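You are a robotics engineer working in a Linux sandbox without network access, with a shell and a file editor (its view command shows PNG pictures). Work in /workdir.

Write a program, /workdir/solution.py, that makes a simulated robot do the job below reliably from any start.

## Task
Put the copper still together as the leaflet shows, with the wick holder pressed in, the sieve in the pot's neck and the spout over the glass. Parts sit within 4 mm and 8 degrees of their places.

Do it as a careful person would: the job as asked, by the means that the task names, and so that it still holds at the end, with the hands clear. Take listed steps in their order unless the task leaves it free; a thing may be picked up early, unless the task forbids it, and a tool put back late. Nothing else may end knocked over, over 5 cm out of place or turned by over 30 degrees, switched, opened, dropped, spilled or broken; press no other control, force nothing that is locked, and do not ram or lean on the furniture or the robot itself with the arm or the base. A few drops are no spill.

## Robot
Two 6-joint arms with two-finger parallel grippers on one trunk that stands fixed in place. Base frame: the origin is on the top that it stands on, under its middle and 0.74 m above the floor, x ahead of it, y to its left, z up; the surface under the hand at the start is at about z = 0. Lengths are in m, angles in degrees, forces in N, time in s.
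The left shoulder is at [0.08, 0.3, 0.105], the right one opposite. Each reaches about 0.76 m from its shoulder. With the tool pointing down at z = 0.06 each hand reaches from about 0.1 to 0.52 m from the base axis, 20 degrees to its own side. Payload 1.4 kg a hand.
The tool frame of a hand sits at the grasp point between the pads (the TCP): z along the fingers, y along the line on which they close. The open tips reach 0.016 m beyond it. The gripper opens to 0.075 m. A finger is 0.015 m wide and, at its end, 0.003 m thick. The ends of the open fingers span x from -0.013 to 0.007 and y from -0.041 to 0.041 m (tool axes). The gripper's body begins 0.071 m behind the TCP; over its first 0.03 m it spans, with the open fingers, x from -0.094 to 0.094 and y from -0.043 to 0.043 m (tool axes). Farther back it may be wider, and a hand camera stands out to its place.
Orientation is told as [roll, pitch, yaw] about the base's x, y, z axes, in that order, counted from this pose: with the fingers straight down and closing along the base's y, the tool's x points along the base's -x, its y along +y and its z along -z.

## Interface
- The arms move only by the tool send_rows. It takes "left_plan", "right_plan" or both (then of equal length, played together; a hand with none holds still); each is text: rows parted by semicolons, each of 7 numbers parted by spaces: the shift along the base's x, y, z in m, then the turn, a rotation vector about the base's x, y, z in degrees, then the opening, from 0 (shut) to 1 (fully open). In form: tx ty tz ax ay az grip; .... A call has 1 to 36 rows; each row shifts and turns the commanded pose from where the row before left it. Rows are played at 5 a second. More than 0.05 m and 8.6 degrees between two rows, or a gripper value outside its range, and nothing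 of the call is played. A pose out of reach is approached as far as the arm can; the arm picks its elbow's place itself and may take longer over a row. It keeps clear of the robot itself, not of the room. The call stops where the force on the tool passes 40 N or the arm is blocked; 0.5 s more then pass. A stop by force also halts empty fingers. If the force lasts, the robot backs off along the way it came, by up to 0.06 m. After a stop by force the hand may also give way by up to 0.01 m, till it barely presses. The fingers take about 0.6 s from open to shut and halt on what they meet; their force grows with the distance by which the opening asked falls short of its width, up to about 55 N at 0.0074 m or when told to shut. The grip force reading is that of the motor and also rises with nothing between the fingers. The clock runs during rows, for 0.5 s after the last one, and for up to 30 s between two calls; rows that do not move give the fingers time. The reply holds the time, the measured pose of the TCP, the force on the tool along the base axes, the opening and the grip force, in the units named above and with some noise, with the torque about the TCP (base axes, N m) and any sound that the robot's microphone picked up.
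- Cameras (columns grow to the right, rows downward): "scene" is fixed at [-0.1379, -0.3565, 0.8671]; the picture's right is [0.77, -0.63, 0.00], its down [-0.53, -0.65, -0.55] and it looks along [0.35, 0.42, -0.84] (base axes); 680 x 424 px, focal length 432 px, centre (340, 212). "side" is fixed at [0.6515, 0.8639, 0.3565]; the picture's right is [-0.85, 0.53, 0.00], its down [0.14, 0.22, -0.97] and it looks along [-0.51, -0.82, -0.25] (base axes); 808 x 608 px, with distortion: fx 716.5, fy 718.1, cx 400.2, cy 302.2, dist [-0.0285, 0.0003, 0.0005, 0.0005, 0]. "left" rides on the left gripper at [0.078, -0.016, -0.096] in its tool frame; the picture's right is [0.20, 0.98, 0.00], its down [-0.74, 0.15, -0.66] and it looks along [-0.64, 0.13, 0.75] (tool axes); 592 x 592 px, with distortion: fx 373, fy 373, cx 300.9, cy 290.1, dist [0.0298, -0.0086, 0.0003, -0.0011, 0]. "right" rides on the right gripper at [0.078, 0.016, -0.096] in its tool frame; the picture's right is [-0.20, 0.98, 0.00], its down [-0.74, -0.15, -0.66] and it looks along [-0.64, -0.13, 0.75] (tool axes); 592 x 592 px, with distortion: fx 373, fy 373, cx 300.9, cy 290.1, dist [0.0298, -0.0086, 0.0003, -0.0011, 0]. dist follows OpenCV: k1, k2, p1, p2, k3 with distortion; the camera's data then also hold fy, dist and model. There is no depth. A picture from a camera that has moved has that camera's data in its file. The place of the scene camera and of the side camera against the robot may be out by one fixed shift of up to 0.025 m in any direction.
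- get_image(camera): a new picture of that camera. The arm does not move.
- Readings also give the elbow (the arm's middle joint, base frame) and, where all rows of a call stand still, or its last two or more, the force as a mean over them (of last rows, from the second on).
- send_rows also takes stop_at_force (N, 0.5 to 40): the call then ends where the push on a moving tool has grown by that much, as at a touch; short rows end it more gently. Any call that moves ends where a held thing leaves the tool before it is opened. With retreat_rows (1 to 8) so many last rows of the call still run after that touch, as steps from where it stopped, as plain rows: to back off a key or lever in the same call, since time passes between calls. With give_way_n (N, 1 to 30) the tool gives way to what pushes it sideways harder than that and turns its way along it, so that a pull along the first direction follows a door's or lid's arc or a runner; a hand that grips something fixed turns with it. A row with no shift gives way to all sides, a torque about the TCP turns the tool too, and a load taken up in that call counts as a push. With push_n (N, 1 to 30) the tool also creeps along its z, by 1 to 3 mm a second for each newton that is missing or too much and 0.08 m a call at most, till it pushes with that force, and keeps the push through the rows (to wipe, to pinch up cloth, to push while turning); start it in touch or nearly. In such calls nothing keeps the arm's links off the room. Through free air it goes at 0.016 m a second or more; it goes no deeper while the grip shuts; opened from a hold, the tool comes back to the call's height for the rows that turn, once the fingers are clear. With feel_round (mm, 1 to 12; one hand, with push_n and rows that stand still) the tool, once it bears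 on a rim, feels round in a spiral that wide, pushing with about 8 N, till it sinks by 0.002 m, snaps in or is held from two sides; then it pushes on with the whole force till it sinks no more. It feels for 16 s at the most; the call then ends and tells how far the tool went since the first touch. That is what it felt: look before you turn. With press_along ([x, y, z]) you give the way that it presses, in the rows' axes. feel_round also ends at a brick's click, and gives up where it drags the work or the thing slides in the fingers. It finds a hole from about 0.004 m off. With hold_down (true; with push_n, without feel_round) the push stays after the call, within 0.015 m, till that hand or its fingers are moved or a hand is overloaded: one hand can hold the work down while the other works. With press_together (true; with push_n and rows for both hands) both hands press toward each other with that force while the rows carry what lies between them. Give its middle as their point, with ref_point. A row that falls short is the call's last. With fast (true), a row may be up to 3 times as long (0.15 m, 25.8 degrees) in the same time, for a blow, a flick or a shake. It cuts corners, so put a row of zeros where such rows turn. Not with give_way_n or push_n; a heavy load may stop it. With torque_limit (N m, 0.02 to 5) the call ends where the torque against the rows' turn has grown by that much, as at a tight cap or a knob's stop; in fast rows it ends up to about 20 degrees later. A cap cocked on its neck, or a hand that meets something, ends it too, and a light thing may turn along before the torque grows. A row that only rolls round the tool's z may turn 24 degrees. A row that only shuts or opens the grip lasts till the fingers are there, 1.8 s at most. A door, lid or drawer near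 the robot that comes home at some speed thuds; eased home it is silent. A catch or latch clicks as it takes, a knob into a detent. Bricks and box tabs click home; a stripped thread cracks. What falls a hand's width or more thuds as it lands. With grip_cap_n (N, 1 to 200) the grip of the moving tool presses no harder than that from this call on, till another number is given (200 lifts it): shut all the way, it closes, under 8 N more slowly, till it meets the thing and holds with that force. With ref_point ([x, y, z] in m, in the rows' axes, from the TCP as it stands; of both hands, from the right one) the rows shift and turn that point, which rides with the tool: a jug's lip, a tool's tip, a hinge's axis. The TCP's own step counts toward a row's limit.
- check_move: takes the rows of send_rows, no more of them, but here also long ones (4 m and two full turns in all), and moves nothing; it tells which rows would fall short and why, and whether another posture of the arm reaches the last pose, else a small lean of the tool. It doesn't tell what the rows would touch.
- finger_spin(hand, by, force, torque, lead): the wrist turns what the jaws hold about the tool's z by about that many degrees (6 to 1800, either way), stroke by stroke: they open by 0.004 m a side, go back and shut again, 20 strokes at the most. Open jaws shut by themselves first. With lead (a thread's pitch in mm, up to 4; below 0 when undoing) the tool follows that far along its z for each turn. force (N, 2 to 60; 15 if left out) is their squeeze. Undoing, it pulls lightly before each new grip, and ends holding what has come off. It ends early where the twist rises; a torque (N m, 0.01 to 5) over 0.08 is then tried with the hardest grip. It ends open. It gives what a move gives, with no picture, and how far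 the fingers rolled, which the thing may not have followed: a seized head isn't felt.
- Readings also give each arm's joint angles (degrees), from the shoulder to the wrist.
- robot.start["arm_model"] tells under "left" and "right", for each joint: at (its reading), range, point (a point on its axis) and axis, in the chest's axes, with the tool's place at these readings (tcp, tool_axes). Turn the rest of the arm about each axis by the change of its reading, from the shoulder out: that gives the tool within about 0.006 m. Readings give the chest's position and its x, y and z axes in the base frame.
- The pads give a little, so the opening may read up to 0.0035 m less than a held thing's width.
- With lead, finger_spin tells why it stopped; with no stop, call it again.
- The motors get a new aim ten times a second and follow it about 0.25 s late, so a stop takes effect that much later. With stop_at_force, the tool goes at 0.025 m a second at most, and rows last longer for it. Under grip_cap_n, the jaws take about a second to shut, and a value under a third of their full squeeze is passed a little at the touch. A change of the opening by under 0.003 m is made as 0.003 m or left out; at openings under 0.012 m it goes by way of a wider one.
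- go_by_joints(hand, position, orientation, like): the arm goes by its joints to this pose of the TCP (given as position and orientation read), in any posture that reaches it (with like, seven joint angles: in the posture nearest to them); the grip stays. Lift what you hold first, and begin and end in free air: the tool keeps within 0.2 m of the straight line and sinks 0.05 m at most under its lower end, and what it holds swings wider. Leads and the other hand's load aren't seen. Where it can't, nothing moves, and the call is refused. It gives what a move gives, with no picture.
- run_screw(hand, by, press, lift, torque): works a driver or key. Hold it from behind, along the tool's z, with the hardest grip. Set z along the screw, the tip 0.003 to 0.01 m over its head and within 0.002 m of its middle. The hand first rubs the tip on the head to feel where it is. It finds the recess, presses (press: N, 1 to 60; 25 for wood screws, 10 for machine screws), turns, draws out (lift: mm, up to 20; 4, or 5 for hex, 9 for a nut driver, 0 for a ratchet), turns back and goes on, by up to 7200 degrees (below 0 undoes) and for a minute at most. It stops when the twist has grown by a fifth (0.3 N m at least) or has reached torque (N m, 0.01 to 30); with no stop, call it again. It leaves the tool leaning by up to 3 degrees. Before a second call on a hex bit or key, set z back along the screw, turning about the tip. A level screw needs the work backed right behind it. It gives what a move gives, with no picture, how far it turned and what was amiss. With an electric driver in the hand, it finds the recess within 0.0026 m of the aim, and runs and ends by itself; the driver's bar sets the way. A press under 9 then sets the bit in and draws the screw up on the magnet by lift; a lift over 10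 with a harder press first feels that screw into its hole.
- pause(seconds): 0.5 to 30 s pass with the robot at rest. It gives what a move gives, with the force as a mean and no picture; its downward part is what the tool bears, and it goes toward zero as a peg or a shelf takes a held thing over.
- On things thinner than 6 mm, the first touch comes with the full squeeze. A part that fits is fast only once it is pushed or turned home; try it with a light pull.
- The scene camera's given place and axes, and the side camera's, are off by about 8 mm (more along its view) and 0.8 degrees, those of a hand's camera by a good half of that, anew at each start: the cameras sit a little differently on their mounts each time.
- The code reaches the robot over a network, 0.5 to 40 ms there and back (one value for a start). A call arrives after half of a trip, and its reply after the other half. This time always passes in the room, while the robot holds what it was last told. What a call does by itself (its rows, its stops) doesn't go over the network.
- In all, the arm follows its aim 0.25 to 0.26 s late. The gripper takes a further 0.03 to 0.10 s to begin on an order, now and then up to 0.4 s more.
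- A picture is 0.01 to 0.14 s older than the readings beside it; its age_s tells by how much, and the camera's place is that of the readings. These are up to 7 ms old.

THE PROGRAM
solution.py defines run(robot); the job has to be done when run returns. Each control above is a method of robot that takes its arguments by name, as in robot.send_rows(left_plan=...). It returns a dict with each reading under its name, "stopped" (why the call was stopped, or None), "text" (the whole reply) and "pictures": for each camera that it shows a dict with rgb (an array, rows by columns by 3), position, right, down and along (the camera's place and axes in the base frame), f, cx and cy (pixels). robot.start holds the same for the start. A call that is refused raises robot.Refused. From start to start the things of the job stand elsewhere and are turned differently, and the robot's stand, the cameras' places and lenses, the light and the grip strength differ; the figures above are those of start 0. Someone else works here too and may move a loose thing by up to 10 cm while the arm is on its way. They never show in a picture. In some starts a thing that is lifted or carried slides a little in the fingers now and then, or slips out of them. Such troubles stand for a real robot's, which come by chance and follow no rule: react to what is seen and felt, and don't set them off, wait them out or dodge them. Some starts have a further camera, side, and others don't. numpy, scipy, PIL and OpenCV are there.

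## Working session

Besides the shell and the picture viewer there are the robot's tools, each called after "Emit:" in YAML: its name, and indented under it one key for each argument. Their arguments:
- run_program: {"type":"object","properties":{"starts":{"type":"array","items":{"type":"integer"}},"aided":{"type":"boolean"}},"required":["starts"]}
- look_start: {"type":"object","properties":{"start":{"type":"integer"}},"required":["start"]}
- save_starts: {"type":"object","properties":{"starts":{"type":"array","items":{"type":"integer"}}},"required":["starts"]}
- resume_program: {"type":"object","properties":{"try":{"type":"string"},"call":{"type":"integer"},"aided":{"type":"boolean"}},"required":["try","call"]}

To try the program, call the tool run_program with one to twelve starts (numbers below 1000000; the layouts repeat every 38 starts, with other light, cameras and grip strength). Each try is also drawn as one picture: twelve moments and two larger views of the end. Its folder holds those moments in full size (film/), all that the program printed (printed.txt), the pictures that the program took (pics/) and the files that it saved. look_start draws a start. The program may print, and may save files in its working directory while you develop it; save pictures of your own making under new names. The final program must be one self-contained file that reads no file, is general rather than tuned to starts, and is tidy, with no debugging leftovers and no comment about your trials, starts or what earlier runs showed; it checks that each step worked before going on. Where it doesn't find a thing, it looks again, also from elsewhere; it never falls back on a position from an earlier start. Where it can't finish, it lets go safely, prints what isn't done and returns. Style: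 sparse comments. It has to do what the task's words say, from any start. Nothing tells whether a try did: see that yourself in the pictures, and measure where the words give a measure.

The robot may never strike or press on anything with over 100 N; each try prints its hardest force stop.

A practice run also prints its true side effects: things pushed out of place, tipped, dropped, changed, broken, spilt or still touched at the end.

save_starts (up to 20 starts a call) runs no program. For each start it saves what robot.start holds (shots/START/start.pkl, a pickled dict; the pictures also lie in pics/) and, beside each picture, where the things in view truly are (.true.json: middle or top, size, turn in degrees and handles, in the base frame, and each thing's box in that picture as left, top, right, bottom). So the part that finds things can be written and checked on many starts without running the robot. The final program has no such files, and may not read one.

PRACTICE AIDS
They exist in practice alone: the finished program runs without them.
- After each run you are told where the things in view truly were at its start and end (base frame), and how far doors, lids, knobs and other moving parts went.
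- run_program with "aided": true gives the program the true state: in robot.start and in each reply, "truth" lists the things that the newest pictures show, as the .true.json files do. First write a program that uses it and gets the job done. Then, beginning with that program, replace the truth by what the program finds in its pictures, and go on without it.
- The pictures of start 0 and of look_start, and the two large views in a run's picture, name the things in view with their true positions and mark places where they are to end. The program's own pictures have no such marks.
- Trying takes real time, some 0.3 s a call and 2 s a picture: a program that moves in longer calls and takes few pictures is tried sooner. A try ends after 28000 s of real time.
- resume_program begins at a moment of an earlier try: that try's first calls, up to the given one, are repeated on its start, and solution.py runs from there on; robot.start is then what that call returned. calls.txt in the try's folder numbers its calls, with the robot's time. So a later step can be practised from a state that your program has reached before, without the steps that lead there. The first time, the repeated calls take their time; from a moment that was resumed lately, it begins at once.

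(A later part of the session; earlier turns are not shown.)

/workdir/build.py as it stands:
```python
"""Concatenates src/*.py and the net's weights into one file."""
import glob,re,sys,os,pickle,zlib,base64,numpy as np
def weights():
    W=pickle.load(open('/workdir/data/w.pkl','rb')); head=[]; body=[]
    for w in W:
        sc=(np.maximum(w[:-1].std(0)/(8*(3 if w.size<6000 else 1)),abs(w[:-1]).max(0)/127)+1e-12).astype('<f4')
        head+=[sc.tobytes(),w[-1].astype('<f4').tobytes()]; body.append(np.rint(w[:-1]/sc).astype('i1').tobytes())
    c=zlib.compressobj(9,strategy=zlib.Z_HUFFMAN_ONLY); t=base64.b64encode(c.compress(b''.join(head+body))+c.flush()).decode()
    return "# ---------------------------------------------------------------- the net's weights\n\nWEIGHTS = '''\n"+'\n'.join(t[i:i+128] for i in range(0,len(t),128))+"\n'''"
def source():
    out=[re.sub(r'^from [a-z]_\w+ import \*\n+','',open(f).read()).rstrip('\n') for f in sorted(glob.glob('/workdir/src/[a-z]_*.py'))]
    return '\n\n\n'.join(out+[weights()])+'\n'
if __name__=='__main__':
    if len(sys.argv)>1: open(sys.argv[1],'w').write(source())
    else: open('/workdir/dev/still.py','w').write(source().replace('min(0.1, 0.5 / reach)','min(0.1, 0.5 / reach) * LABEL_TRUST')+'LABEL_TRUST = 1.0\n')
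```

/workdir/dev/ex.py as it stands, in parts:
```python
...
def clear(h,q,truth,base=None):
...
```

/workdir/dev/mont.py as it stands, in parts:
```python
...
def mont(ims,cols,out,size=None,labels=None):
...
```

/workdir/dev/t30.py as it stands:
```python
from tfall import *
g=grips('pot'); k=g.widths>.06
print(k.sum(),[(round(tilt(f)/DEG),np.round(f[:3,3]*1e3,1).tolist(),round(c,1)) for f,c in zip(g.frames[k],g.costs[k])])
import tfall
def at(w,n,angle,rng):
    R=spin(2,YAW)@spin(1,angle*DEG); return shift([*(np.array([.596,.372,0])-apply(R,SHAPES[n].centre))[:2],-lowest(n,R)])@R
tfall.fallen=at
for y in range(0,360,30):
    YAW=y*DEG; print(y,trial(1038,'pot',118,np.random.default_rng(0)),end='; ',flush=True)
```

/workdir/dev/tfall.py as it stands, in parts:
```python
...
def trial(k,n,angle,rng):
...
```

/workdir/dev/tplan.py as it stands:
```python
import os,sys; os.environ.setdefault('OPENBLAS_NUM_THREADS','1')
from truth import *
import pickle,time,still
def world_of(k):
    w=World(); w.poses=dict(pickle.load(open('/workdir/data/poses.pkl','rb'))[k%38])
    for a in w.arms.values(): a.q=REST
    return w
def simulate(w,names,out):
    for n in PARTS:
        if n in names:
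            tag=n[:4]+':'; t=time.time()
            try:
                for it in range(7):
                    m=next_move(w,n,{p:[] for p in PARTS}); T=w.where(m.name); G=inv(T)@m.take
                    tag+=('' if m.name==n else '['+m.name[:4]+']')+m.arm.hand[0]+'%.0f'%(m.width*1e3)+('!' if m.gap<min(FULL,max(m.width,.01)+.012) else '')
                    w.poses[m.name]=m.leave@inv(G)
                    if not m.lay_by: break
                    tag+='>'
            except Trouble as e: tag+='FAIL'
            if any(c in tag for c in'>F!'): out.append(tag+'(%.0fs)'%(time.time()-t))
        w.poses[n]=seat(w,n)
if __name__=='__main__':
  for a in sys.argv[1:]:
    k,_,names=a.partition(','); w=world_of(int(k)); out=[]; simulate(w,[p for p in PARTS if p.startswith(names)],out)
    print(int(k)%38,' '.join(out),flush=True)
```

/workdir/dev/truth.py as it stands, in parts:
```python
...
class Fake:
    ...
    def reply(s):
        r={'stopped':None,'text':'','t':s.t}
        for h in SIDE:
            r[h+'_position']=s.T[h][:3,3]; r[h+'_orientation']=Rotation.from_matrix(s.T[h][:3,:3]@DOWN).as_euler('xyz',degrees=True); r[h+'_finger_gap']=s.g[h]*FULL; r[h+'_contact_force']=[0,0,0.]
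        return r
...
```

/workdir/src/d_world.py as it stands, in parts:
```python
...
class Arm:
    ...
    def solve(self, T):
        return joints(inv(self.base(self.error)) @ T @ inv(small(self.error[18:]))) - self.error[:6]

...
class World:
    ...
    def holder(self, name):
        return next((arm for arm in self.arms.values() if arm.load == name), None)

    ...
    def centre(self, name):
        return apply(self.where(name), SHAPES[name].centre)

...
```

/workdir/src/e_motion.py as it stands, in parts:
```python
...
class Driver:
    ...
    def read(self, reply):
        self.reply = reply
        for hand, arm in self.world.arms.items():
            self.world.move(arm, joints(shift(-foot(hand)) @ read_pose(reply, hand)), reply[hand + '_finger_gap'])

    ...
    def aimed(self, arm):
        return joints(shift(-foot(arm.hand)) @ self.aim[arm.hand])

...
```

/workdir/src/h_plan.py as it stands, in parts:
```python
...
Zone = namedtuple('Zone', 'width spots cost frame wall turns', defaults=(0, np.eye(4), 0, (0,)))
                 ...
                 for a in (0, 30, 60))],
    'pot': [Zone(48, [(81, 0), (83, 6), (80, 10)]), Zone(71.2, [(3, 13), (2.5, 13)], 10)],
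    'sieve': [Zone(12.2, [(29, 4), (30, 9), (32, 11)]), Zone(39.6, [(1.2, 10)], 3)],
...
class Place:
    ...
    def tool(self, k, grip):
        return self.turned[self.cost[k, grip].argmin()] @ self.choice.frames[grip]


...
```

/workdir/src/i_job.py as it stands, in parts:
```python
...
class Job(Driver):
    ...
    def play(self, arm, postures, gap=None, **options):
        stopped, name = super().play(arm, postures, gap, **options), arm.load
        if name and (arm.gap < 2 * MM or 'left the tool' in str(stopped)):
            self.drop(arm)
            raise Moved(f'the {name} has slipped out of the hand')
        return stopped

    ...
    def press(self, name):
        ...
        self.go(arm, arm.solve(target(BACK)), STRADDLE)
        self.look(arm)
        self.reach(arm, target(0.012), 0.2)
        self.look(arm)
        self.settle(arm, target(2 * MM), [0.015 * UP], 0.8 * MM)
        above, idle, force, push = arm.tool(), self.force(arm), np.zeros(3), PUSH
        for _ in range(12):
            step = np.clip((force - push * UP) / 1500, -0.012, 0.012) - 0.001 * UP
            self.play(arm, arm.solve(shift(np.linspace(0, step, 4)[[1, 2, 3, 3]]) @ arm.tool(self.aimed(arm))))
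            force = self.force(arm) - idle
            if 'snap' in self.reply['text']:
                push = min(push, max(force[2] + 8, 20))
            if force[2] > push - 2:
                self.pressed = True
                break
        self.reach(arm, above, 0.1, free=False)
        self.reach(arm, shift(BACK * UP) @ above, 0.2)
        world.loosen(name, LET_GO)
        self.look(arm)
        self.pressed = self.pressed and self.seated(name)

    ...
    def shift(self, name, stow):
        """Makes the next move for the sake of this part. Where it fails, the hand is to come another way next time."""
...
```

```bash
cd /workdir; awk '$1>106 && $1<128' runs/034_start232/trace.txt | cut -c1-150; python3 - <<'E'
import glob,re,numpy as np
np.set_printoptions(precision=0,suppress=True,linewidth=200)
rows=[]
for d in sorted(glob.glob('runs/0[3-6]*')):
    try: L=open(d+'/log.txt').read().split('\n'); T={int(l.split()[0]):l for l in open(d+'/trace.txt')}
    except Exception: continue
    for i,l in enumerate(L):
        if l.startswith('  press wick'):
            c=[int(m.group(1)) for x in L[i:i+12] if x.startswith('  pic') and (m:=re.search(r' c(\d+)',x))][:3]
            if len(c)<3: continue
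            S=[]
            for n in range(c[1]+1,c[2]):
                if n in T:
                    v=[np.array(x.split(),float) for x in re.findall(r'\[(.*?)\]',T[n])]; S.append((v[0][2],v[3][2],int(T[n].split()[2]),v[2]))
            k=[j for j,s in enumerate(S) if s[0]<-12.5 and j]
            if not k: continue
            P=S[k[0]:-2]; F=np.array([S[k[0]-1][1]]+[p[1] for p in P])
            rows.append((d[5:],len(P),F,any('snap' in x for x in L[i:i+8]),P[0][3]))
print(len(rows),'pushes',np.bincount([r[1] for r in rows]),'snap',sum(r[3] for r in rows))
print('peak',np.sort([r[2].max() for r in rows]))
for r in rows:
    if r[1]>8 or r[2].max()>33 or '232' in r[0] or not r[3]: print(r)
E
```

```text
107 l 3 cmd [ 0.  -0.9 -7.9 -0.3 -0.3 -1.1] at [277.5  80.3  86.8] [ 2.9  2.7 60.5] F [0.5 1.6 5.6] gap 10.2
108 l 3 cmd [-0.2 -2.4 -0.9 -0.7  0.4  1. ] at [277.9  80.1  86.7] [ 2.8  3.  60.8] F [0.5 0.9 6.5] gap 10.2
109 l 3 cmd [ 1.6  1.9 -2.1  0.7 -0.6 -0. ] at [277.6  79.7  86.5] [ 2.8  2.9 60.9] F [0.7 2.2 7.7] gap 10.2
110 l 3 cmd [-0.2  0.5 -1.  -0.1 -0.1 -0.8] at [277.6  79.8  86.4] [ 2.8  2.9 60.7] F [1.  1.4 9.4] gap 10.2
111 l 3 cmd [ 0.3  0.1 -0.9 -0.  -0.1  0.1] at [277.7  79.8  86.3] [ 2.7  2.9 60.7] F [-0.2  1.4  9.7] gap 10.2
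112 l 3 cmd [ 0.3  0.1 -0.8  0.  -0.   0.1] at [277.9  79.8  86.3] [ 2.7  2.9 60.6] F [-0.4  1.5 10. ] gap 10.2
113 l 3 cmd [ 0.6 -0.2 -0.8  0.  -0.   0.7] at [278.   79.8  86.3] [ 2.7  2.9 60.8] F [ 0.2  0.9 10. ] gap 10.2
114 l 4 cmd [ -0.1  -0.2 -13.    0.    0.   -0. ] at [277.7  79.5  85.7] [ 2.   3.  60.7] F [ 0.   3.6 17.3] gap 9.9
115 l 4 cmd [ -0.2   1.6 -13.   -0.   -0.    0. ] at [277.6  79.5  84.5] [ 0.8  3.7 60.9] F [-1.6  4.5 23.3] gap 9.9
116 l 4 cmd [ -1.3   2.2 -13.   -0.   -0.    0. ] at [275.9  80.7  79.7] [ 0.1  4.2 60.9] F [-2.5  7.6 28.2] gap 9.9
117 l 4 cmd [ -1.9   4.2 -10.2  -0.   -0.    0. ] at [272.6  82.4  85.8] [-0.3  5.9 60.8] F [-0.7 -0.1  1.6] gap 10.2
118 l 4 cmd [ -0.7  -0.8 -13.    0.    0.   -0. ] at [272.6  82.1  85.2] [-0.8  5.9 60.7] F [ 0.2  2.9 13.3] gap 10.2
119 l 4 cmd [ -0.1   1.1 -12.1  -0.   -0.    0. ] at [272.6  82.2  84.7] [-1.8  6.2 60.6] F [-1.2  4.5 18.8] gap 9.9
120 l 4 cmd [-1.   2.2 -8.5 -0.  -0.   0. ] at [272.8  82.6  83.4] [-2.9  6.8 60.5] F [-2.7  5.7 22.5] gap 9.9
121 l 4 cmd [-2.   3.1 -6.  -0.  -0.   0. ] at [272.3  82.9  80.6] [-3.7  7.2 60.4] F [-3.2  7.6 26.1] gap 9.9
122 l 4 cmd [-2.3  4.3 -3.6 -0.  -0.   0. ] at [271.9  84.2  79.4] [-4.4  8.2 60.3] F [-2.9  7.7 26.5] gap 9.9
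123 l 4 cmd [-2.1  4.4 -3.4 -0.  -0.   0. ] at [271.8  84.6  78.9] [-4.9  8.8 60.2] F [-2.6  8.1 26.8] gap 9.9
124 l 4 cmd [-1.9  4.6 -3.2 -0.  -0.   0. ] at [271.4  85.2  78.2] [-5.9  9.7 60. ] F [-4.7  6.6 27.7] gap 9.9
125 l 4 cmd [-3.3  3.7 -2.5 -0.  -0.   0. ] at [271.3  85.6  77.8] [-7.  10.2 59.8] F [-5.1  7.6 29.6] gap 9.9
126 l 18 cmd [ 20.8 -24.9  46.5   5.2   1.4   0.1] at [274.   81.2  86.2] [ 3.5  3.2 60.7] F [-2.6  3.5  7. ] gap 9.9
127 l 7 cmd [ 2.8  2.5 51.9 -0.8 -1.1  0.7] at [284.2  78.1 121.9] [ 2.   2.6 61.2] F [-1.   1.3 -0.7] gap 10.2
66 pushes [ 0  0  1  2  7 10 12 12 12  3  2  1  4] snap 66
peak [18. 18. 18. 19. 19. 19. 20. 20. 20. 21. 21. 21. 22. 22. 22. 22. 22. 22. 22. 22. 23. 23. 23. 24. 24. 24. 24. 24. 24. 24. 24. 24. 25. 25. 25. 25. 25. 26. 26. 26. 26. 26. 26. 26. 27. 27. 27. 27. 27.
 27. 27. 27. 28. 28. 28. 28. 28. 29. 30. 30. 30. 30. 31. 31. 33. 35.]
('033_start223', 12, array([ 2.,  9., 14., 18., 23., 24., 25., 26., 26., 27., 29., 28., 30.]), True, array([   2.,   11., -148.]))
('034_start231', 9, array([ 0.,  6., 11., 15., 16., 20., 20., 20., 20., 22.]), True, array([   2.,   11., -150.]))
('034_start232', 12, array([10., 17., 23., 28.,  2., 13., 19., 22., 26., 26., 27., 28., 30.]), True, array([ 2.,  3., 61.]))
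('040_start240', 9, array([ 1.,  8., 14., 18., 20., 23., 24., 23., 24., 26.]), True, array([-6., -2., 28.]))
('040_start242', 11, array([ 2.,  8., 12., 18., 22., 25., 26., 27., 27., 28., 28., 30.]), True, array([ -1.,  -7., -18.]))
('040_start252', 12, array([ 0., 10., 15., 20., 24., 24., 25., 26., 25., 26., 26., 25., 27.]), True, array([  4.,   9., 155.]))
('049_start268', 2, array([15., 26., 35.]), True, array([  0., -11.,  32.]))
('049_start269', 10, array([ 1.,  9., 14., 18., 19., 22., 21., 24., 24., 24., 25.]), True, array([   1.,   12., -150.]))
('049_start272', 10, array([-1.,  5., 10., 14., 20., 22., 24., 24., 26., 26., 27.]), True, array([ -1.,  -8., -14.]))
('049_start278', 9, array([-0.,  7., 12., 16., 21., 22., 25., 25., 26., 27.]), True, array([-6., -2., 28.]))
('050_start283', 12, array([ 0.,  7., 12., 16., 22., 24., 24., 24., 25., 26., 27., 27., 28.]), True, array([  2.,  10., 154.]))
```

```bash
cd /workdir/dev; cat > t34.py <<'E'
from tfall import *
import tfall
rng=np.random.default_rng(6); LOGS=[]
_c=still.cheapest
def cheap(places,goals,in_hand,price):
    r=_c(places,goals,in_hand,price); LAST[:]=[r,len(places),[np.round(places[m[3]].centre*1e3).tolist() for m in r[0]]]; return r
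LAST=[]
still.cheapest=cheap
_p=still.plan
def pl(world,name,care,without=(),avoid=(),rng=None):
    m=_p(world,name,care,without,avoid,rng)
    LOGS.append((name,round(care.play*1e3),without,len(avoid),bool(rng),bool(world.holder(name)),np.round(world.centre(name)*1e3).tolist(),m and (m.arm.hand,m.lay_by),m and [[(a if a is None else int(a),int(b),int(c),int(d)) for a,b,c,d in LAST[0][0]],round(float(LAST[0][1]),1),*LAST[1:]])); return m
still.plan=pl
for _ in range(16):
    LOGS.clear(); k=rng.integers(38); t=trial(k,'column',90,rng)
    if 'LOOP' in t:
        print(k,t)
        for l in LOGS[:12]: print(l)
        break
E
OPENBLAS_NUM_THREADS=1 timeout 200 python3 t34.py
```

```text
2 l48>0>r48>0>r48>0>r48>0>r48>0>r48>0>LOOP(6)
('column', 14, (), 0, False, False, [255.0, 439.0, 24.0], ('left', np.True_), [[(None, 0, 65, 4), (4, 1, 64, 0)], 12.7, 7, [[-90.0, -145.0, 28.0], [180.0, 275.0, 187.0]]])
('column', 14, (), 0, False, True, [255.0, 439.0, 24.0], ('left', np.True_), [[(None, 0, 144, 4), (4, 1, 64, 0)], 13.9, 7, [[-90.0, -145.0, 28.0], [180.0, 275.0, 187.0]]])
('column', 14, (), 0, False, False, [-90.0, -145.0, 28.0], ('right', np.True_), [[(None, 1, 24, 4), (4, 1, 64, 0)], 11.4, 7, [[-90.0, -145.0, 28.0], [180.0, 275.0, 187.0]]])
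('column', 14, (), 0, False, True, [-90.0, -145.0, 28.0], ('right', np.True_), [[(None, 1, 144, 4), (4, 1, 64, 0)], 13.2, 7, [[-90.0, -145.0, 28.0], [180.0, 275.0, 187.0]]])
('column', 14, (), 0, False, False, [-90.0, -145.0, 28.0], ('right', np.True_), [[(None, 1, 24, 4), (4, 1, 64, 0)], 11.4, 7, [[-90.0, -145.0, 28.0], [180.0, 275.0, 187.0]]])
('column', 14, (), 0, False, True, [-90.0, -145.0, 28.0], ('right', np.True_), [[(None, 1, 144, 4), (4, 1, 64, 0)], 13.2, 7, [[-90.0, -145.0, 28.0], [180.0, 275.0, 187.0]]])
('column', 14, (), 0, False, False, [-90.0, -145.0, 28.0], ('right', np.True_), [[(None, 1, 24, 4), (4, 1, 64, 0)], 11.4, 7, [[-90.0, -145.0, 28.0], [180.0, 275.0, 187.0]]])
('column', 14, (), 0, False, True, [-90.0, -145.0, 28.0], ('right', np.True_), [[(None, 1, 144, 4), (4, 1, 64, 0)], 13.2, 7, [[-90.0, -145.0, 28.0], [180.0, 275.0, 187.0]]])
('column', 14, (), 0, False, False, [-90.0, -145.0, 28.0], ('right', np.True_), [[(None, 1, 24, 4), (4, 1, 64, 0)], 11.4, 7, [[-90.0, -145.0, 28.0], [180.0, 275.0, 187.0]]])
('column', 14, (), 0, False, True, [-90.0, -145.0, 28.0], ('right', np.True_), [[(None, 1, 144, 4), (4, 1, 64, 0)], 13.2, 7, [[-90.0, -145.0, 28.0], [180.0, 275.0, 187.0]]])
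('column', 14, (), 0, False, False, [-90.0, -145.0, 28.0], ('right', np.True_), [[(None, 1, 24, 4), (4, 1, 64, 0)], 11.4, 7, [[-90.0, -145.0, 28.0], [180.0, 275.0, 187.0]]])
('column', 14, (), 0, False, True, [-90.0, -145.0, 28.0], ('right', np.True_), [[(None, 1, 144, 4), (4, 1, 64, 0)], 13.2, 7, [[-90.0, -145.0, 28.0], [180.0, 275.0, 187.0]]])
```

```bash
cd /workdir; python3 - <<'E'
p='src/i_job.py'; s=open(p).read()
old=s[s.index("            self.play(arm, arm.solve(shift(np.linspace(0, step, 4)"):s.index("                self.pressed = True\n                break")]
new='''            stopped = self.play(arm, arm.solve(shift(np.linspace(0, step, 4)[[1, 2, 3, 3]]) @ arm.tool(self.aimed(arm))))
            force = self.force(arm) - idle
            if 'snap' in self.reply['text']:
                self.pressed, push = True, min(push, max(force[2] + 8, 20))
            if force[2] > push - 2 or (stopped and self.pressed):
'''
s=s.replace(old,new); open(p,'w').write(s)
p='src/h_plan.py'; s=open(p).read()
s=s.replace("Zone(71.2, [(3, 13), (2.5, 13)], 10)","Zone(71.2, [(2.5, 13)], 10)"); open(p,'w').write(s)
E
python3 build.py; python3 build.py solution.py; cp solution.py keep/v3.py; diff keep/v2.py solution.py; cd dev; OPENBLAS_NUM_THREADS=1 timeout 100 python3 t30.py; cd ..; python3 -c "import solution; print(solution.run)"; rm -rf __pycache__
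```

```text
1721c1721
<     'pot': [Zone(48, [(81, 0), (83, 6), (80, 10)])],
---
>     'pot': [Zone(48, [(81, 0), (83, 6), (80, 10)]), Zone(71.2, [(2.5, 13)], 10)],
2397c2397
<             self.play(arm, arm.solve(shift(np.linspace(0, step, 4)[[1, 2, 3, 3]]) @ arm.tool(self.aimed(arm))))
---
>             stopped = self.play(arm, arm.solve(shift(np.linspace(0, step, 4)[[1, 2, 3, 3]]) @ arm.tool(self.aimed(arm))))
2400,2401c2400,2401
<                 push = min(push, max(force[2] + 8, 20))
<             if force[2] > push - 2:
---
>                 self.pressed, push = True, min(push, max(force[2] + 8, 20))
>             if force[2] > push - 2 or (stopped and self.pressed):
1 [(0, [-0.0, 0.0, -10.5], np.float64(12.1))]
0 l71~r48(2); 30 l71~r48(2); 60 l71~r48(2); 90 l48(0); 120 l48(0); 150 l48(0); 180 l48(0); 210 l48(0); 240 l48(0); 270 l48(0); 300 l48~r48(3); 330 l71~r48(2); <function run at 0x7f3ee5121a80>
```

Emit:
run_program:
  starts: [1048,1049,1050,1051,1052,1053,1054,1055,1056,1057,1058,1059]

```text
start 1048: the program ran to its end; ended at 754 s after 511 calls; force stops 0; side effects: none; picture: runs/063_start1048/film.png
truly, at the start (base frame, m): spirit burner middle [0.381, 0.727, 0.015], turned -7.0 degrees; iron trivet middle [0.324, 0.54, 0.034], turned -91.0 degrees; copper pot middle [0.482, 0.546, 0.045], turned 180.0 degrees; herb sieve middle [0.1, 0.594, 0.019], turned 166.0 degrees; copper column middle [0.468, 0.117, 0.029], turned -29.0 degrees; copper onion dome middle [0.337, 0.646, 0.037], turned 166.0 degrees; small glass middle [0.479, 0.286, 0.02], turned -69.0 degrees; copper cooling pail middle [0.374, 0.007, 0.045], turned 2.0 degrees; copper coil middle [0.21, 0.052, 0.024], turned -84.0 degrees; swan neck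 pipe middle [0.47, -0.035, 0.077], turned -90.0 degrees; round thermometer middle [0.558, -0.069, 0.016], turned 85.0 degrees; wick holder middle [0.43, 0.231, 0.011], turned 99.0 degrees; leaflet middle [0.649, 0.25, 0.133], turned -90.0 degrees; oak stave middle [0.375, -0.693, 0.048], turned -180.0 degrees; oak stave middle [0.285, -0.693, 0.048], turned -180.0 degrees
truly, at the end (base frame, m): spirit burner middle [0.33, 0.325, 0.035], turned -42.0 degrees; iron trivet middle [0.331, 0.325, 0.054], turned -90.0 degrees; copper pot middle [0.33, 0.324, 0.125], turned 142.0 degrees; herb sieve middle [0.33, 0.323, 0.169], turned 89.0 degrees; copper column middle [0.331, 0.324, 0.187], turned 66.0 degrees; copper onion dome middle [0.33, 0.325, 0.24], turned 173.0 degrees; small glass middle [0.33, 0.128, 0.04], turned -42.0 degrees; copper cooling pail middle [0.33, 0.182, 0.115], turned -88.0 degrees; copper coil middle [0.33, 0.195, 0.135], turned 134.0 degrees; swan neck pipe middle [0.33, 0.26, 0.251], turned -90.0 degrees; round thermometer middle [0.331, 0.325, 0.316], turned 98.0 degrees; wick holder middle [0.33, 0.325, 0.055], turned 101.0 degrees
the dome has slipped out of the hand
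the coil has slipped out of the hand
the still is put together

start 1049: the program ran to its end; ended at 739 s after 474 calls; force stops 0; side effects: none; picture: runs/063_start1049/film.png
truly, at the start (base frame, m): spirit burner middle [0.472, 0.042, 0.015], turned -144.0 degrees; iron trivet middle [0.189, 0.417, 0.034], turned -90.0 degrees; copper pot middle [0.472, 0.381, 0.045], turned -64.0 degrees; herb sieve middle [0.462, 0.141, 0.019], turned -68.0 degrees; copper column middle [0.227, 0.214, 0.029], turned -50.0 degrees; copper onion dome middle [0.347, 0.426, 0.037], turned -109.0 degrees; small glass middle [0.354, -0.323, 0.02], turned 126.0 degrees; copper cooling pail middle [0.183, -0.355, 0.045], turned -70.0 degrees; copper coil middle [0.467, -0.075, 0.024], turned 93.0 degrees; swan neck pipe middle [0.47, -0.235, 0.077], turned -90.0 degrees; round thermometer middle [0.514, -0.221, 0.016], turned -41.0 degrees; wick holder middle [0.412, 0.079, 0.011], turned -74.0 degrees; leaflet middle [0.649, 0.05, 0.133], turned -90.0 degrees
truly, at the end (base frame, m): spirit burner middle [0.33, 0.125, 0.035], turned -159.0 degrees; iron trivet middle [0.33, 0.124, 0.054], turned -90.0 degrees; copper pot middle [0.329, 0.124, 0.125], turned -110.0 degrees; herb sieve middle [0.33, 0.125, 0.169], turned -37.0 degrees; copper column middle [0.329, 0.124, 0.187], turned -98.0 degrees; copper onion dome middle [0.329, 0.123, 0.24], turned -123.0 degrees; small glass middle [0.329, -0.071, 0.04], turned -129.0 degrees; copper cooling pail middle [0.329, -0.019, 0.115], turned -91.0 degrees; copper coil middle [0.329, -0.006, 0.135], turned 106.0 degrees; swan neck pipe middle [0.329, 0.059, 0.251], turned -90.0 degrees; round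 thermometer middle [0.33, 0.124, 0.316], turned -151.0 degrees; wick holder middle [0.33, 0.125, 0.055], turned 56.0 degrees
the coil lies elsewhere
the coil lies elsewhere
the still is put together

start 1050: the program ran to its end; ended at 607 s after 427 calls; force stops 0; side effects: none; picture: runs/063_start1050/film.png
truly, at the start (base frame, m): spirit burner middle [0.135, -0.053, 0.015], turned -105.0 degrees; iron trivet middle [0.136, 0.053, 0.034], turned 96.0 degrees; copper pot middle [0.61, 0.167, 0.045], turned 164.0 degrees; herb sieve middle [0.399, 0.183, 0.019], turned -38.0 degrees; copper column middle [0.192, -0.199, 0.029], turned -27.0 degrees; copper onion dome middle [0.232, 0.274, 0.037], turned 12.0 degrees; small glass middle [0.392, -0.553, 0.02], turned -92.0 degrees; copper cooling pail middle [0.172, -0.423, 0.045], turned 171.0 degrees; copper coil middle [0.442, -0.254, 0.024], turned 174.0 degrees; swan neck pipe middle [0.47, -0.435, 0.077], turned -90.0 degrees; round thermometer middle [0.311, -0.51, 0.01], turned 130.0 degrees; wick holder middle [0.495, -0.265, 0.011], turned 47.0 degrees
truly, at the end (base frame, m): spirit burner middle [0.331, -0.075, 0.035], turned -134.0 degrees; iron trivet middle [0.33, -0.074, 0.054], turned 30.0 degrees; copper pot middle [0.33, -0.074, 0.125], turned 124.0 degrees; herb sieve middle [0.329, -0.074, 0.169], turned -82.0 degrees; copper column middle [0.329, -0.074, 0.187], turned -83.0 degrees; copper onion dome middle [0.328, -0.073, 0.24], turned -15.0 degrees; small glass middle [0.33, -0.27, 0.04], turned -34.0 degrees; copper cooling pail middle [0.329, -0.218, 0.115], turned -94.0 degrees; copper coil middle [0.33, -0.204, 0.135], turned 164.0 degrees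; swan neck pipe middle [0.329, -0.138, 0.251], turned -89.0 degrees; round thermometer middle [0.328, -0.073, 0.316], turned 166.0 degrees
the still is put together

start 1051: the program ran to its end; ended at 745 s after 492 calls; force stops 0; side effects: none; picture: runs/063_start1051/film.png
truly, at the start (base frame, m): spirit burner middle [0.453, -0.069, 0.015], turned 88.0 degrees; iron trivet middle [0.172, 0.162, 0.034], turned 17.0 degrees; copper pot middle [0.422, 0.199, 0.045], turned -117.0 degrees; herb sieve middle [0.413, 0.091, 0.019], turned 115.0 degrees; copper column middle [0.227, 0.047, 0.029], turned -79.0 degrees; copper onion dome middle [0.265, 0.396, 0.037], turned 95.0 degrees; small glass middle [0.145, -0.142, 0.02], turned 85.0 degrees; copper cooling pail middle [0.379, -0.443, 0.045], turned 67.0 degrees; copper coil middle [0.198, -0.434, 0.024], turned -118.0 degrees; swan neck pipe middle [0.47, -0.435, 0.077], turned -90.0 degrees; round thermometer middle [0.448, -0.169, 0.016], turned -166.0 degrees; wick holder middle [0.429, -0.562, 0.011], turned -56.0 degrees
truly, at the end (base frame, m): spirit burner middle [0.331, -0.075, 0.035], turned 117.0 degrees; iron trivet middle [0.33, -0.075, 0.054], turned -90.0 degrees; copper pot middle [0.33, -0.075, 0.125], turned -146.0 degrees; herb sieve middle [0.33, -0.076, 0.169], turned 100.0 degrees; copper column middle [0.33, -0.076, 0.187], turned -20.0 degrees; copper onion dome middle [0.33, -0.075, 0.24], turned -40.0 degrees; small glass middle [0.33, -0.271, 0.04], turned -91.0 degrees; copper cooling pail middle [0.33, -0.219, 0.115], turned -90.0 degrees; copper coil middle [0.33, -0.206, 0.135], turned 157.0 degrees; swan neck pipe middle [0.33, -0.14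, 0.251], turned -90.0 degrees; round thermometer middle [0.331, -0.075, 0.316], turned 149.0 degrees; wick holder middle [0.331, -0.075, 0.055], turned -159.0 degrees
the still is put together

start 1052: the program ran to its end; ended at 662 s after 436 calls; force stops 0; side effects: none; picture: runs/063_start1052/film.png
truly, at the start (base frame, m): spirit burner middle [0.439, 0.206, 0.015], turned 23.0 degrees; iron trivet middle [0.143, 0.045, 0.034], turned -96.0 degrees; copper pot middle [0.474, 0.314, 0.045], turned -167.0 degrees; herb sieve middle [0.29, 0.225, 0.019], turned -131.0 degrees; copper column middle [0.501, 0.098, 0.029], turned -5.0 degrees; copper onion dome middle [0.291, 0.349, 0.037], turned -16.0 degrees; small glass middle [0.531, -0.305, 0.02], turned 140.0 degrees; copper cooling pail middle [0.459, -0.035, 0.045], turned 88.0 degrees; copper coil middle [0.174, -0.014, 0.024], turned 147.0 degrees; swan neck pipe middle [0.47, -0.285, 0.077], turned -90.0 degrees; round thermometer middle [0.23, -0.279, 0.01], turned -61.0 degrees; wick holder middle [0.425, -0.183, 0.011], turned -170.0 degrees; leaflet middle [0.649, 0.0, 0.133], turned -90.0 degrees
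truly, at the end (base frame, m): spirit burner middle [0.33, 0.074, 0.035], turned 79.0 degrees; iron trivet middle [0.33, 0.076, 0.054], turned -90.0 degrees; copper pot middle [0.329, 0.076, 0.125], turned 148.0 degrees; herb sieve middle [0.33, 0.075, 0.169], turned -176.0 degrees; copper column middle [0.33, 0.076, 0.187], turned 29.0 degrees; copper onion dome middle [0.329, 0.076, 0.24], turned -12.0 degrees; small glass middle [0.329, -0.122, 0.04], turned -143.0 degrees; copper cooling pail middle [0.33, -0.068, 0.115], turned -90.0 degrees; copper coil middle [0.33, -0.054, 0.135], turned -168.0 degrees; swan neck pipe middle [0.33, 0.011, 0.251], turned -89.0 degrees; round thermometer middle [0.329, 0.076, 0.316], turned 175.0 degrees; wick holder middle [0.33, 0.074, 0.055], turned 17.0 degrees
the still is put together

start 1053: the program ran to its end; ended at 916 s after 607 calls; force stops 0; side effects: none; picture: runs/063_start1053/film.png
truly, at the start (base frame, m): spirit burner middle [0.144, 0.077, 0.015], turned 101.0 degrees; iron trivet middle [0.199, 0.381, 0.034], turned 132.0 degrees; copper pot middle [0.44, 0.421, 0.045], turned 104.0 degrees; herb sieve middle [0.49, 0.117, 0.019], turned 66.0 degrees; copper column middle [0.204, 0.518, 0.029], turned 117.0 degrees; copper onion dome middle [0.297, 0.25, 0.037], turned 169.0 degrees; small glass middle [0.189, -0.01, 0.02], turned -66.0 degrees; copper cooling pail middle [0.346, -0.244, 0.045], turned -115.0 degrees; copper coil middle [0.478, -0.008, 0.024], turned -156.0 degrees; swan neck pipe middle [0.47, -0.235, 0.077], turned -90.0 degrees; round thermometer middle [0.148, -0.141, 0.016], turned -116.0 degrees; wick holder middle [0.361, -0.36, 0.011], turned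 -15.0 degrees; leaflet middle [0.649, 0.05, 0.133], turned -90.0 degrees
truly, at the end (base frame, m): spirit burner middle [0.331, 0.125, 0.035], turned -108.0 degrees; iron trivet middle [0.33, 0.124, 0.054], turned 150.0 degrees; copper pot middle [0.329, 0.124, 0.125], turned 53.0 degrees; herb sieve middle [0.329, 0.123, 0.169], turned 85.0 degrees; copper column middle [0.329, 0.123, 0.187], turned 73.0 degrees; copper onion dome middle [0.329, 0.123, 0.24], turned -157.0 degrees; small glass middle [0.33, -0.07, 0.04], turned -51.0 degrees; copper cooling pail middle [0.328, -0.019, 0.115], turned -94.0 degrees; copper coil middle [0.329, -0.006, 0.135], turned 119.0 degrees; swan neck pipe middle [0.329, 0.059, 0.251], turned -90.0 degrees; round thermometer middle [0.329, 0.124, 0.316], turned -71.0 degrees; wick holder middle [0.331, 0.125, 0.055], turned -91.0 degrees
the wick lies elsewhere
the wick lies elsewhere
the wick has slipped out of the hand
the wick lies elsewhere
the wick lies elsewhere
the sieve has slipped out of the hand
the pipe has slipped out of the hand
no way to bring the pipe to its place
the still is put together

start 1054: the program ran to its end; ended at 664 s after 426 calls; force stops 0; side effects: none; picture: runs/063_start1054/film.png
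truly, at the start (base frame, m): spirit burner middle [0.494, 0.139, 0.015], turned 70.0 degrees; iron trivet middle [0.289, 0.287, 0.034], turned 75.0 degrees; copper pot middle [0.576, 0.264, 0.045], turned -83.0 degrees; herb sieve middle [0.102, 0.065, 0.019], turned -41.0 degrees; copper column middle [0.254, 0.41, 0.029], turned -70.0 degrees; copper onion dome middle [0.39, 0.151, 0.037], turned 47.0 degrees; small glass middle [0.34, -0.475, 0.02], turned -5.0 degrees; copper cooling pail middle [0.341, -0.3, 0.045], turned -81.0 degrees; copper coil middle [0.181, -0.491, 0.024], turned 158.0 degrees; swan neck pipe middle [0.47, -0.335, 0.077], turned -90.0 degrees; round thermometer middle [0.478, -0.137, 0.016], turned 89.0 degrees; wick holder middle [0.432, -0.275, 0.011], turned -94.0 degrees; leaflet middle [0.649, -0.05, 0.133], turned -90.0 degrees
truly, at the end (base frame, m): spirit burner middle [0.33, 0.024, 0.035], turned 42.0 degrees; iron trivet middle [0.329, 0.025, 0.054], turned 30.0 degrees; copper pot middle [0.329, 0.024, 0.125], turned -128.0 degrees; herb sieve middle [0.328, 0.025, 0.169], turned -29.0 degrees; copper column middle [0.328, 0.024, 0.187], turned -69.0 degrees; copper onion dome middle [0.329, 0.024, 0.24], turned 28.0 degrees; small glass middle [0.33, -0.17, 0.04], turned 42.0 degrees; copper cooling pail middle [0.33, -0.118, 0.115], turned -90.0 degrees; copper coil middle [0.33, -0.105, 0.135], turned -153.0 degrees; swan neck pipe middle [0.329, -0.04, 0.251], turned -89.0 degrees; round thermometer middle [0.329, 0.025, 0.316], turned 90.0 degrees; wick holder middle [0.33, 0.024, 0.055], turned 81.0 degrees
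the wick lies elsewhere
the still is put together

start 1055: the program ran to its end; ended at 705 s after 474 calls; force stops 0; side effects: none; picture: runs/063_start1055/film.png
truly, at the start (base frame, m): spirit burner middle [0.412, 0.306, 0.015], turned 7.0 degrees; iron trivet middle [0.169, 0.174, 0.034], turned -115.0 degrees; copper pot middle [0.482, 0.19, 0.045], turned -172.0 degrees; herb sieve middle [0.169, -0.003, 0.019], turned -139.0 degrees; copper column middle [0.442, -0.221, 0.029], turned 165.0 degrees; copper onion dome middle [0.351, 0.113, 0.037], turned 13.0 degrees; small glass middle [0.216, -0.475, 0.02], turned 159.0 degrees; copper cooling pail middle [0.336, -0.432, 0.045], turned 109.0 degrees; copper coil middle [0.208, -0.305, 0.024], turned -96.0 degrees; swan neck pipe middle [0.47, -0.435, 0.077], turned -90.0 degrees; round thermometer middle [0.482, -0.308, 0.016], turned -93.0 degrees; wick holder middle [0.391, -0.326, 0.011], turned 30.0 degrees; leaflet middle [0.631, -0.17, 0.133], turned -91.0 degrees
truly, at the end (base frame, m): spirit burner middle [0.33, -0.076, 0.035], turned -27.0 degrees; iron trivet middle [0.33, -0.074, 0.054], turned 150.0 degrees; copper pot middle [0.33, -0.075, 0.125], turned 153.0 degrees; herb sieve middle [0.331, -0.074, 0.169], turned -172.0 degrees; copper column middle [0.33, -0.075, 0.187], turned 106.0 degrees; copper onion dome middle [0.33, -0.075, 0.24], turned -20.0 degrees; small glass middle [0.33, -0.27, 0.04], turned -144.0 degrees; copper cooling pail middle [0.331, -0.219, 0.115], turned -90.0 degrees; copper coil middle [0.331, -0.205, 0.135], turned -102.0 degrees; swan neck pipe middle [0.33, -0.14, 0.251], turned -90.0 degrees; round thermometer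 middle [0.33, -0.074, 0.316], turned 10.0 degrees; wick holder middle [0.33, -0.076, 0.055], turned 176.0 degrees
the burner has slipped out of the hand
the coil has slipped out of the hand
the still is put together

start 1056: the program ran to its end; ended at 604 s after 412 calls; force stops 0; side effects: none; picture: runs/063_start1056/film.png
truly, at the start (base frame, m): spirit burner middle [0.248, 0.225, 0.015], turned 41.0 degrees; iron trivet middle [0.206, 0.066, 0.034], turned 163.0 degrees; copper pot middle [0.559, 0.399, 0.045], turned -1.0 degrees; herb sieve middle [0.335, 0.338, 0.019], turned -1.0 degrees; copper column middle [0.471, 0.006, 0.029], turned 12.0 degrees; copper onion dome middle [0.509, 0.526, 0.037], turned -107.0 degrees; small glass middle [0.092, -0.155, 0.02], turned 89.0 degrees; copper cooling pail middle [0.385, -0.192, 0.045], turned 116.0 degrees; copper coil middle [0.197, -0.119, 0.024], turned 31.0 degrees; swan neck pipe middle [0.47, -0.235, 0.077], turned -90.0 degrees; round thermometer middle [0.235, -0.031, 0.016], turned -67.0 degrees; wick holder middle [0.438, 0.11, 0.011], turned -167.0 degrees; leaflet middle [0.648, 0.025, 0.133], turned -90.0 degrees
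truly, at the end (base frame, m): spirit burner middle [0.33, 0.124, 0.035], turned 37.0 degrees; iron trivet middle [0.33, 0.124, 0.054], turned 150.0 degrees; copper pot middle [0.33, 0.124, 0.125], turned -48.0 degrees; herb sieve middle [0.329, 0.123, 0.169], turned -46.0 degrees; copper column middle [0.33, 0.123, 0.187], turned 41.0 degrees; copper onion dome middle [0.33, 0.124, 0.24], turned -163.0 degrees; small glass middle [0.331, -0.072, 0.04], turned -16.0 degrees; copper cooling pail middle [0.329, -0.018, 0.115], turned -94.0 degrees; copper coil middle [0.33, -0.006, 0.135], turned -153.0 degrees; swan neck pipe middle [0.33, 0.059, 0.251], turned -90.0 degrees; round thermometer middle [0.33, 0.124, 0.316], turned -111.0 degrees; wick holder middle [0.33, 0.124, 0.055], turned 116.0 degrees
the right arm was stopped: out of reach
the still is put together

start 1057: the program ran to its end; ended at 669 s after 447 calls; force stops 0; side effects: none; picture: runs/063_start1057/film.png
truly, at the start (base frame, m): spirit burner middle [0.187, 0.042, 0.015], turned -100.0 degrees; iron trivet middle [0.191, 0.264, 0.034], turned 19.0 degrees; copper pot middle [0.517, 0.29, 0.045], turned 102.0 degrees; herb sieve middle [0.415, 0.167, 0.019], turned 57.0 degrees; copper column middle [0.403, 0.324, 0.029], turned -102.0 degrees; copper onion dome middle [0.39, 0.473, 0.037], turned 52.0 degrees; small glass middle [0.467, -0.117, 0.02], turned 55.0 degrees; copper cooling pail middle [0.352, -0.389, 0.045], turned -49.0 degrees; copper coil middle [0.141, -0.463, 0.024], turned 160.0 degrees; swan neck pipe middle [0.47, -0.335, 0.077], turned -90.0 degrees; round thermometer middle [0.411, -0.198, 0.016], turned 107.0 degrees; wick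 holder middle [0.315, -0.486, 0.011], turned 88.0 degrees; leaflet middle [0.624, -0.123, 0.133], turned -93.0 degrees
truly, at the end (base frame, m): spirit burner middle [0.33, 0.026, 0.035], turned 79.0 degrees; iron trivet middle [0.331, 0.025, 0.054], turned -90.0 degrees; copper pot middle [0.33, 0.026, 0.125], turned 58.0 degrees; herb sieve middle [0.329, 0.025, 0.169], turned 38.0 degrees; copper column middle [0.33, 0.025, 0.187], turned 168.0 degrees; copper onion dome middle [0.329, 0.025, 0.24], turned -27.0 degrees; small glass middle [0.331, -0.17, 0.04], turned 54.0 degrees; copper cooling pail middle [0.329, -0.119, 0.115], turned -91.0 degrees; copper coil middle [0.329, -0.105, 0.135], turned 85.0 degrees; swan neck pipe middle [0.329, -0.039, 0.251], turned -90.0 degrees; round thermometer middle [0.329, 0.026, 0.316], turned 16.0 degrees; wick holder middle [0.33, 0.026, 0.055], turned -148.0 degrees; leaflet middle [0.624, -0.123, 0.133], turned -93.0 degrees
the fingers missed the thermometer
the still is put together

start 1058: the program ran to its end; ended at 666 s after 446 calls; force stops 0; side effects: none; picture: runs/063_start1058/film.png
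truly, at the start (base frame, m): spirit burner middle [0.262, 0.168, 0.015], turned 89.0 degrees; iron trivet middle [0.201, 0.036, 0.034], turned 109.0 degrees; copper pot middle [0.575, 0.305, 0.045], turned -6.0 degrees; herb sieve middle [0.432, 0.294, 0.019], turned 130.0 degrees; copper column middle [0.45, 0.031, 0.029], turned 169.0 degrees; copper onion dome middle [0.435, 0.15, 0.037], turned 22.0 degrees; small glass middle [0.308, -0.545, 0.02], turned 154.0 degrees; copper cooling pail middle [0.487, -0.138, 0.045], turned 94.0 degrees; copper coil middle [0.16, -0.154, 0.024], turned -63.0 degrees; swan neck pipe middle [0.47, -0.335, 0.077], turned -90.0 degrees; round thermometer middle [0.337, -0.288, 0.016], turned -49.0 degrees; wick holder middle [0.29, -0.229, 0.011], turned -169.0 degrees; leaflet middle [0.649, -0.05, 0.133], turned -90.0 degrees
truly, at the end (base frame, m): spirit burner middle [0.331, 0.025, 0.035], turned 178.0 degrees; iron trivet middle [0.33, 0.026, 0.054], turned 150.0 degrees; copper pot middle [0.33, 0.026, 0.125], turned -64.0 degrees; herb sieve middle [0.329, 0.025, 0.169], turned 83.0 degrees; copper column middle [0.33, 0.026, 0.187], turned -167.0 degrees; copper onion dome middle [0.33, 0.026, 0.24], turned -4.0 degrees; small glass middle [0.329, -0.17, 0.04], turned -136.0 degrees; copper cooling pail middle [0.331, -0.119, 0.115], turned -90.0 degrees; copper coil middle [0.331, -0.105, 0.135], turned 180.0 degrees; swan neck pipe middle [0.33, -0.039, 0.251], turned -90.0 degrees; round thermometer middle [0.33, 0.026, 0.316], turned -34.0 degrees; wick holder middle [0.331, 0.025, 0.055], turned 88.0 degrees
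the sieve lies elsewhere
the sieve lies elsewhere
the still is put together

start 1059: the program ran to its end; ended at 676 s after 464 calls; force stops 0; side effects: none; picture: runs/063_start1059/film.png
truly, at the start (base frame, m): spirit burner middle [0.164, 0.249, 0.015], turned -106.0 degrees; iron trivet middle [0.382, 0.184, 0.034], turned -123.0 degrees; copper pot middle [0.463, 0.382, 0.045], turned -111.0 degrees; herb sieve middle [0.508, -0.049, 0.019], turned 8.0 degrees; copper column middle [0.458, -0.111, 0.029], turned 88.0 degrees; copper onion dome middle [0.184, 0.125, 0.037], turned -29.0 degrees; small glass middle [0.482, 0.019, 0.02], turned 121.0 degrees; copper cooling pail middle [0.376, -0.324, 0.045], turned 78.0 degrees; copper coil middle [0.104, -0.17, 0.024], turned 60.0 degrees; swan neck pipe middle [0.47, -0.335, 0.077], turned -90.0 degrees; round thermometer middle [0.531, -0.323, 0.016], turned 33.0 degrees; wick holder middle [0.225, -0.512, 0.011], turned 39.0 degrees; leaflet middle [0.649, -0.05, 0.133], turned -90.0 degrees
truly, at the end (base frame, m): spirit burner middle [0.331, 0.025, 0.035], turned -59.0 degrees; iron trivet middle [0.33, 0.025, 0.054], turned 150.0 degrees; copper pot middle [0.329, 0.025, 0.125], turned -167.0 degrees; herb sieve middle [0.328, 0.025, 0.169], turned 7.0 degrees; copper column middle [0.329, 0.025, 0.187], turned 90.0 degrees; copper onion dome middle [0.329, 0.025, 0.24], turned 28.0 degrees; small glass middle [0.331, -0.17, 0.04], turned 107.0 degrees; copper cooling pail middle [0.33, -0.118, 0.115], turned -90.0 degrees; copper coil middle [0.331, -0.105, 0.135], turned 73.0 degrees; swan neck pipe middle [0.33, -0.04, 0.251], turned -89.0 degrees; round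 thermometer middle [0.33, 0.025, 0.316], turned 64.0 degrees; wick holder middle [0.331, 0.025, 0.055], turned -171.0 degrees
the wick has slipped out of the hand
the coil has slipped out of the hand
the still is put together
```

```bash
cd /workdir; cat > dev/pw.py <<'E'
import glob,sys,cv2,mont
d=glob.glob('/workdir/runs/*_start'+sys.argv[1])[-1]; a,b=map(float,sys.argv[2:4])
G=[c for c in (l.split() for l in open(d+'/calls.txt')) if c[3]=='get_image']
F=[f for f in sorted(glob.glob(d+'/pics/*.png'),key=lambda f:int(f.split('/')[-1].split('_')[0])) if not f.split('/')[-1].startswith('000')]
S=[(g,f) for g,f in zip(G,F) if a<float(g[1])<b][:18]
mont.mont([cv2.imread(f)[::-1,::-1][130:530,100:500] for g,f in S],6,'/workdir/tmp/pw.jpg',280,[g[1] for g,f in S])
E
cd dev; python3 pw.py 1050 105 185
```

```text
(no output)
```

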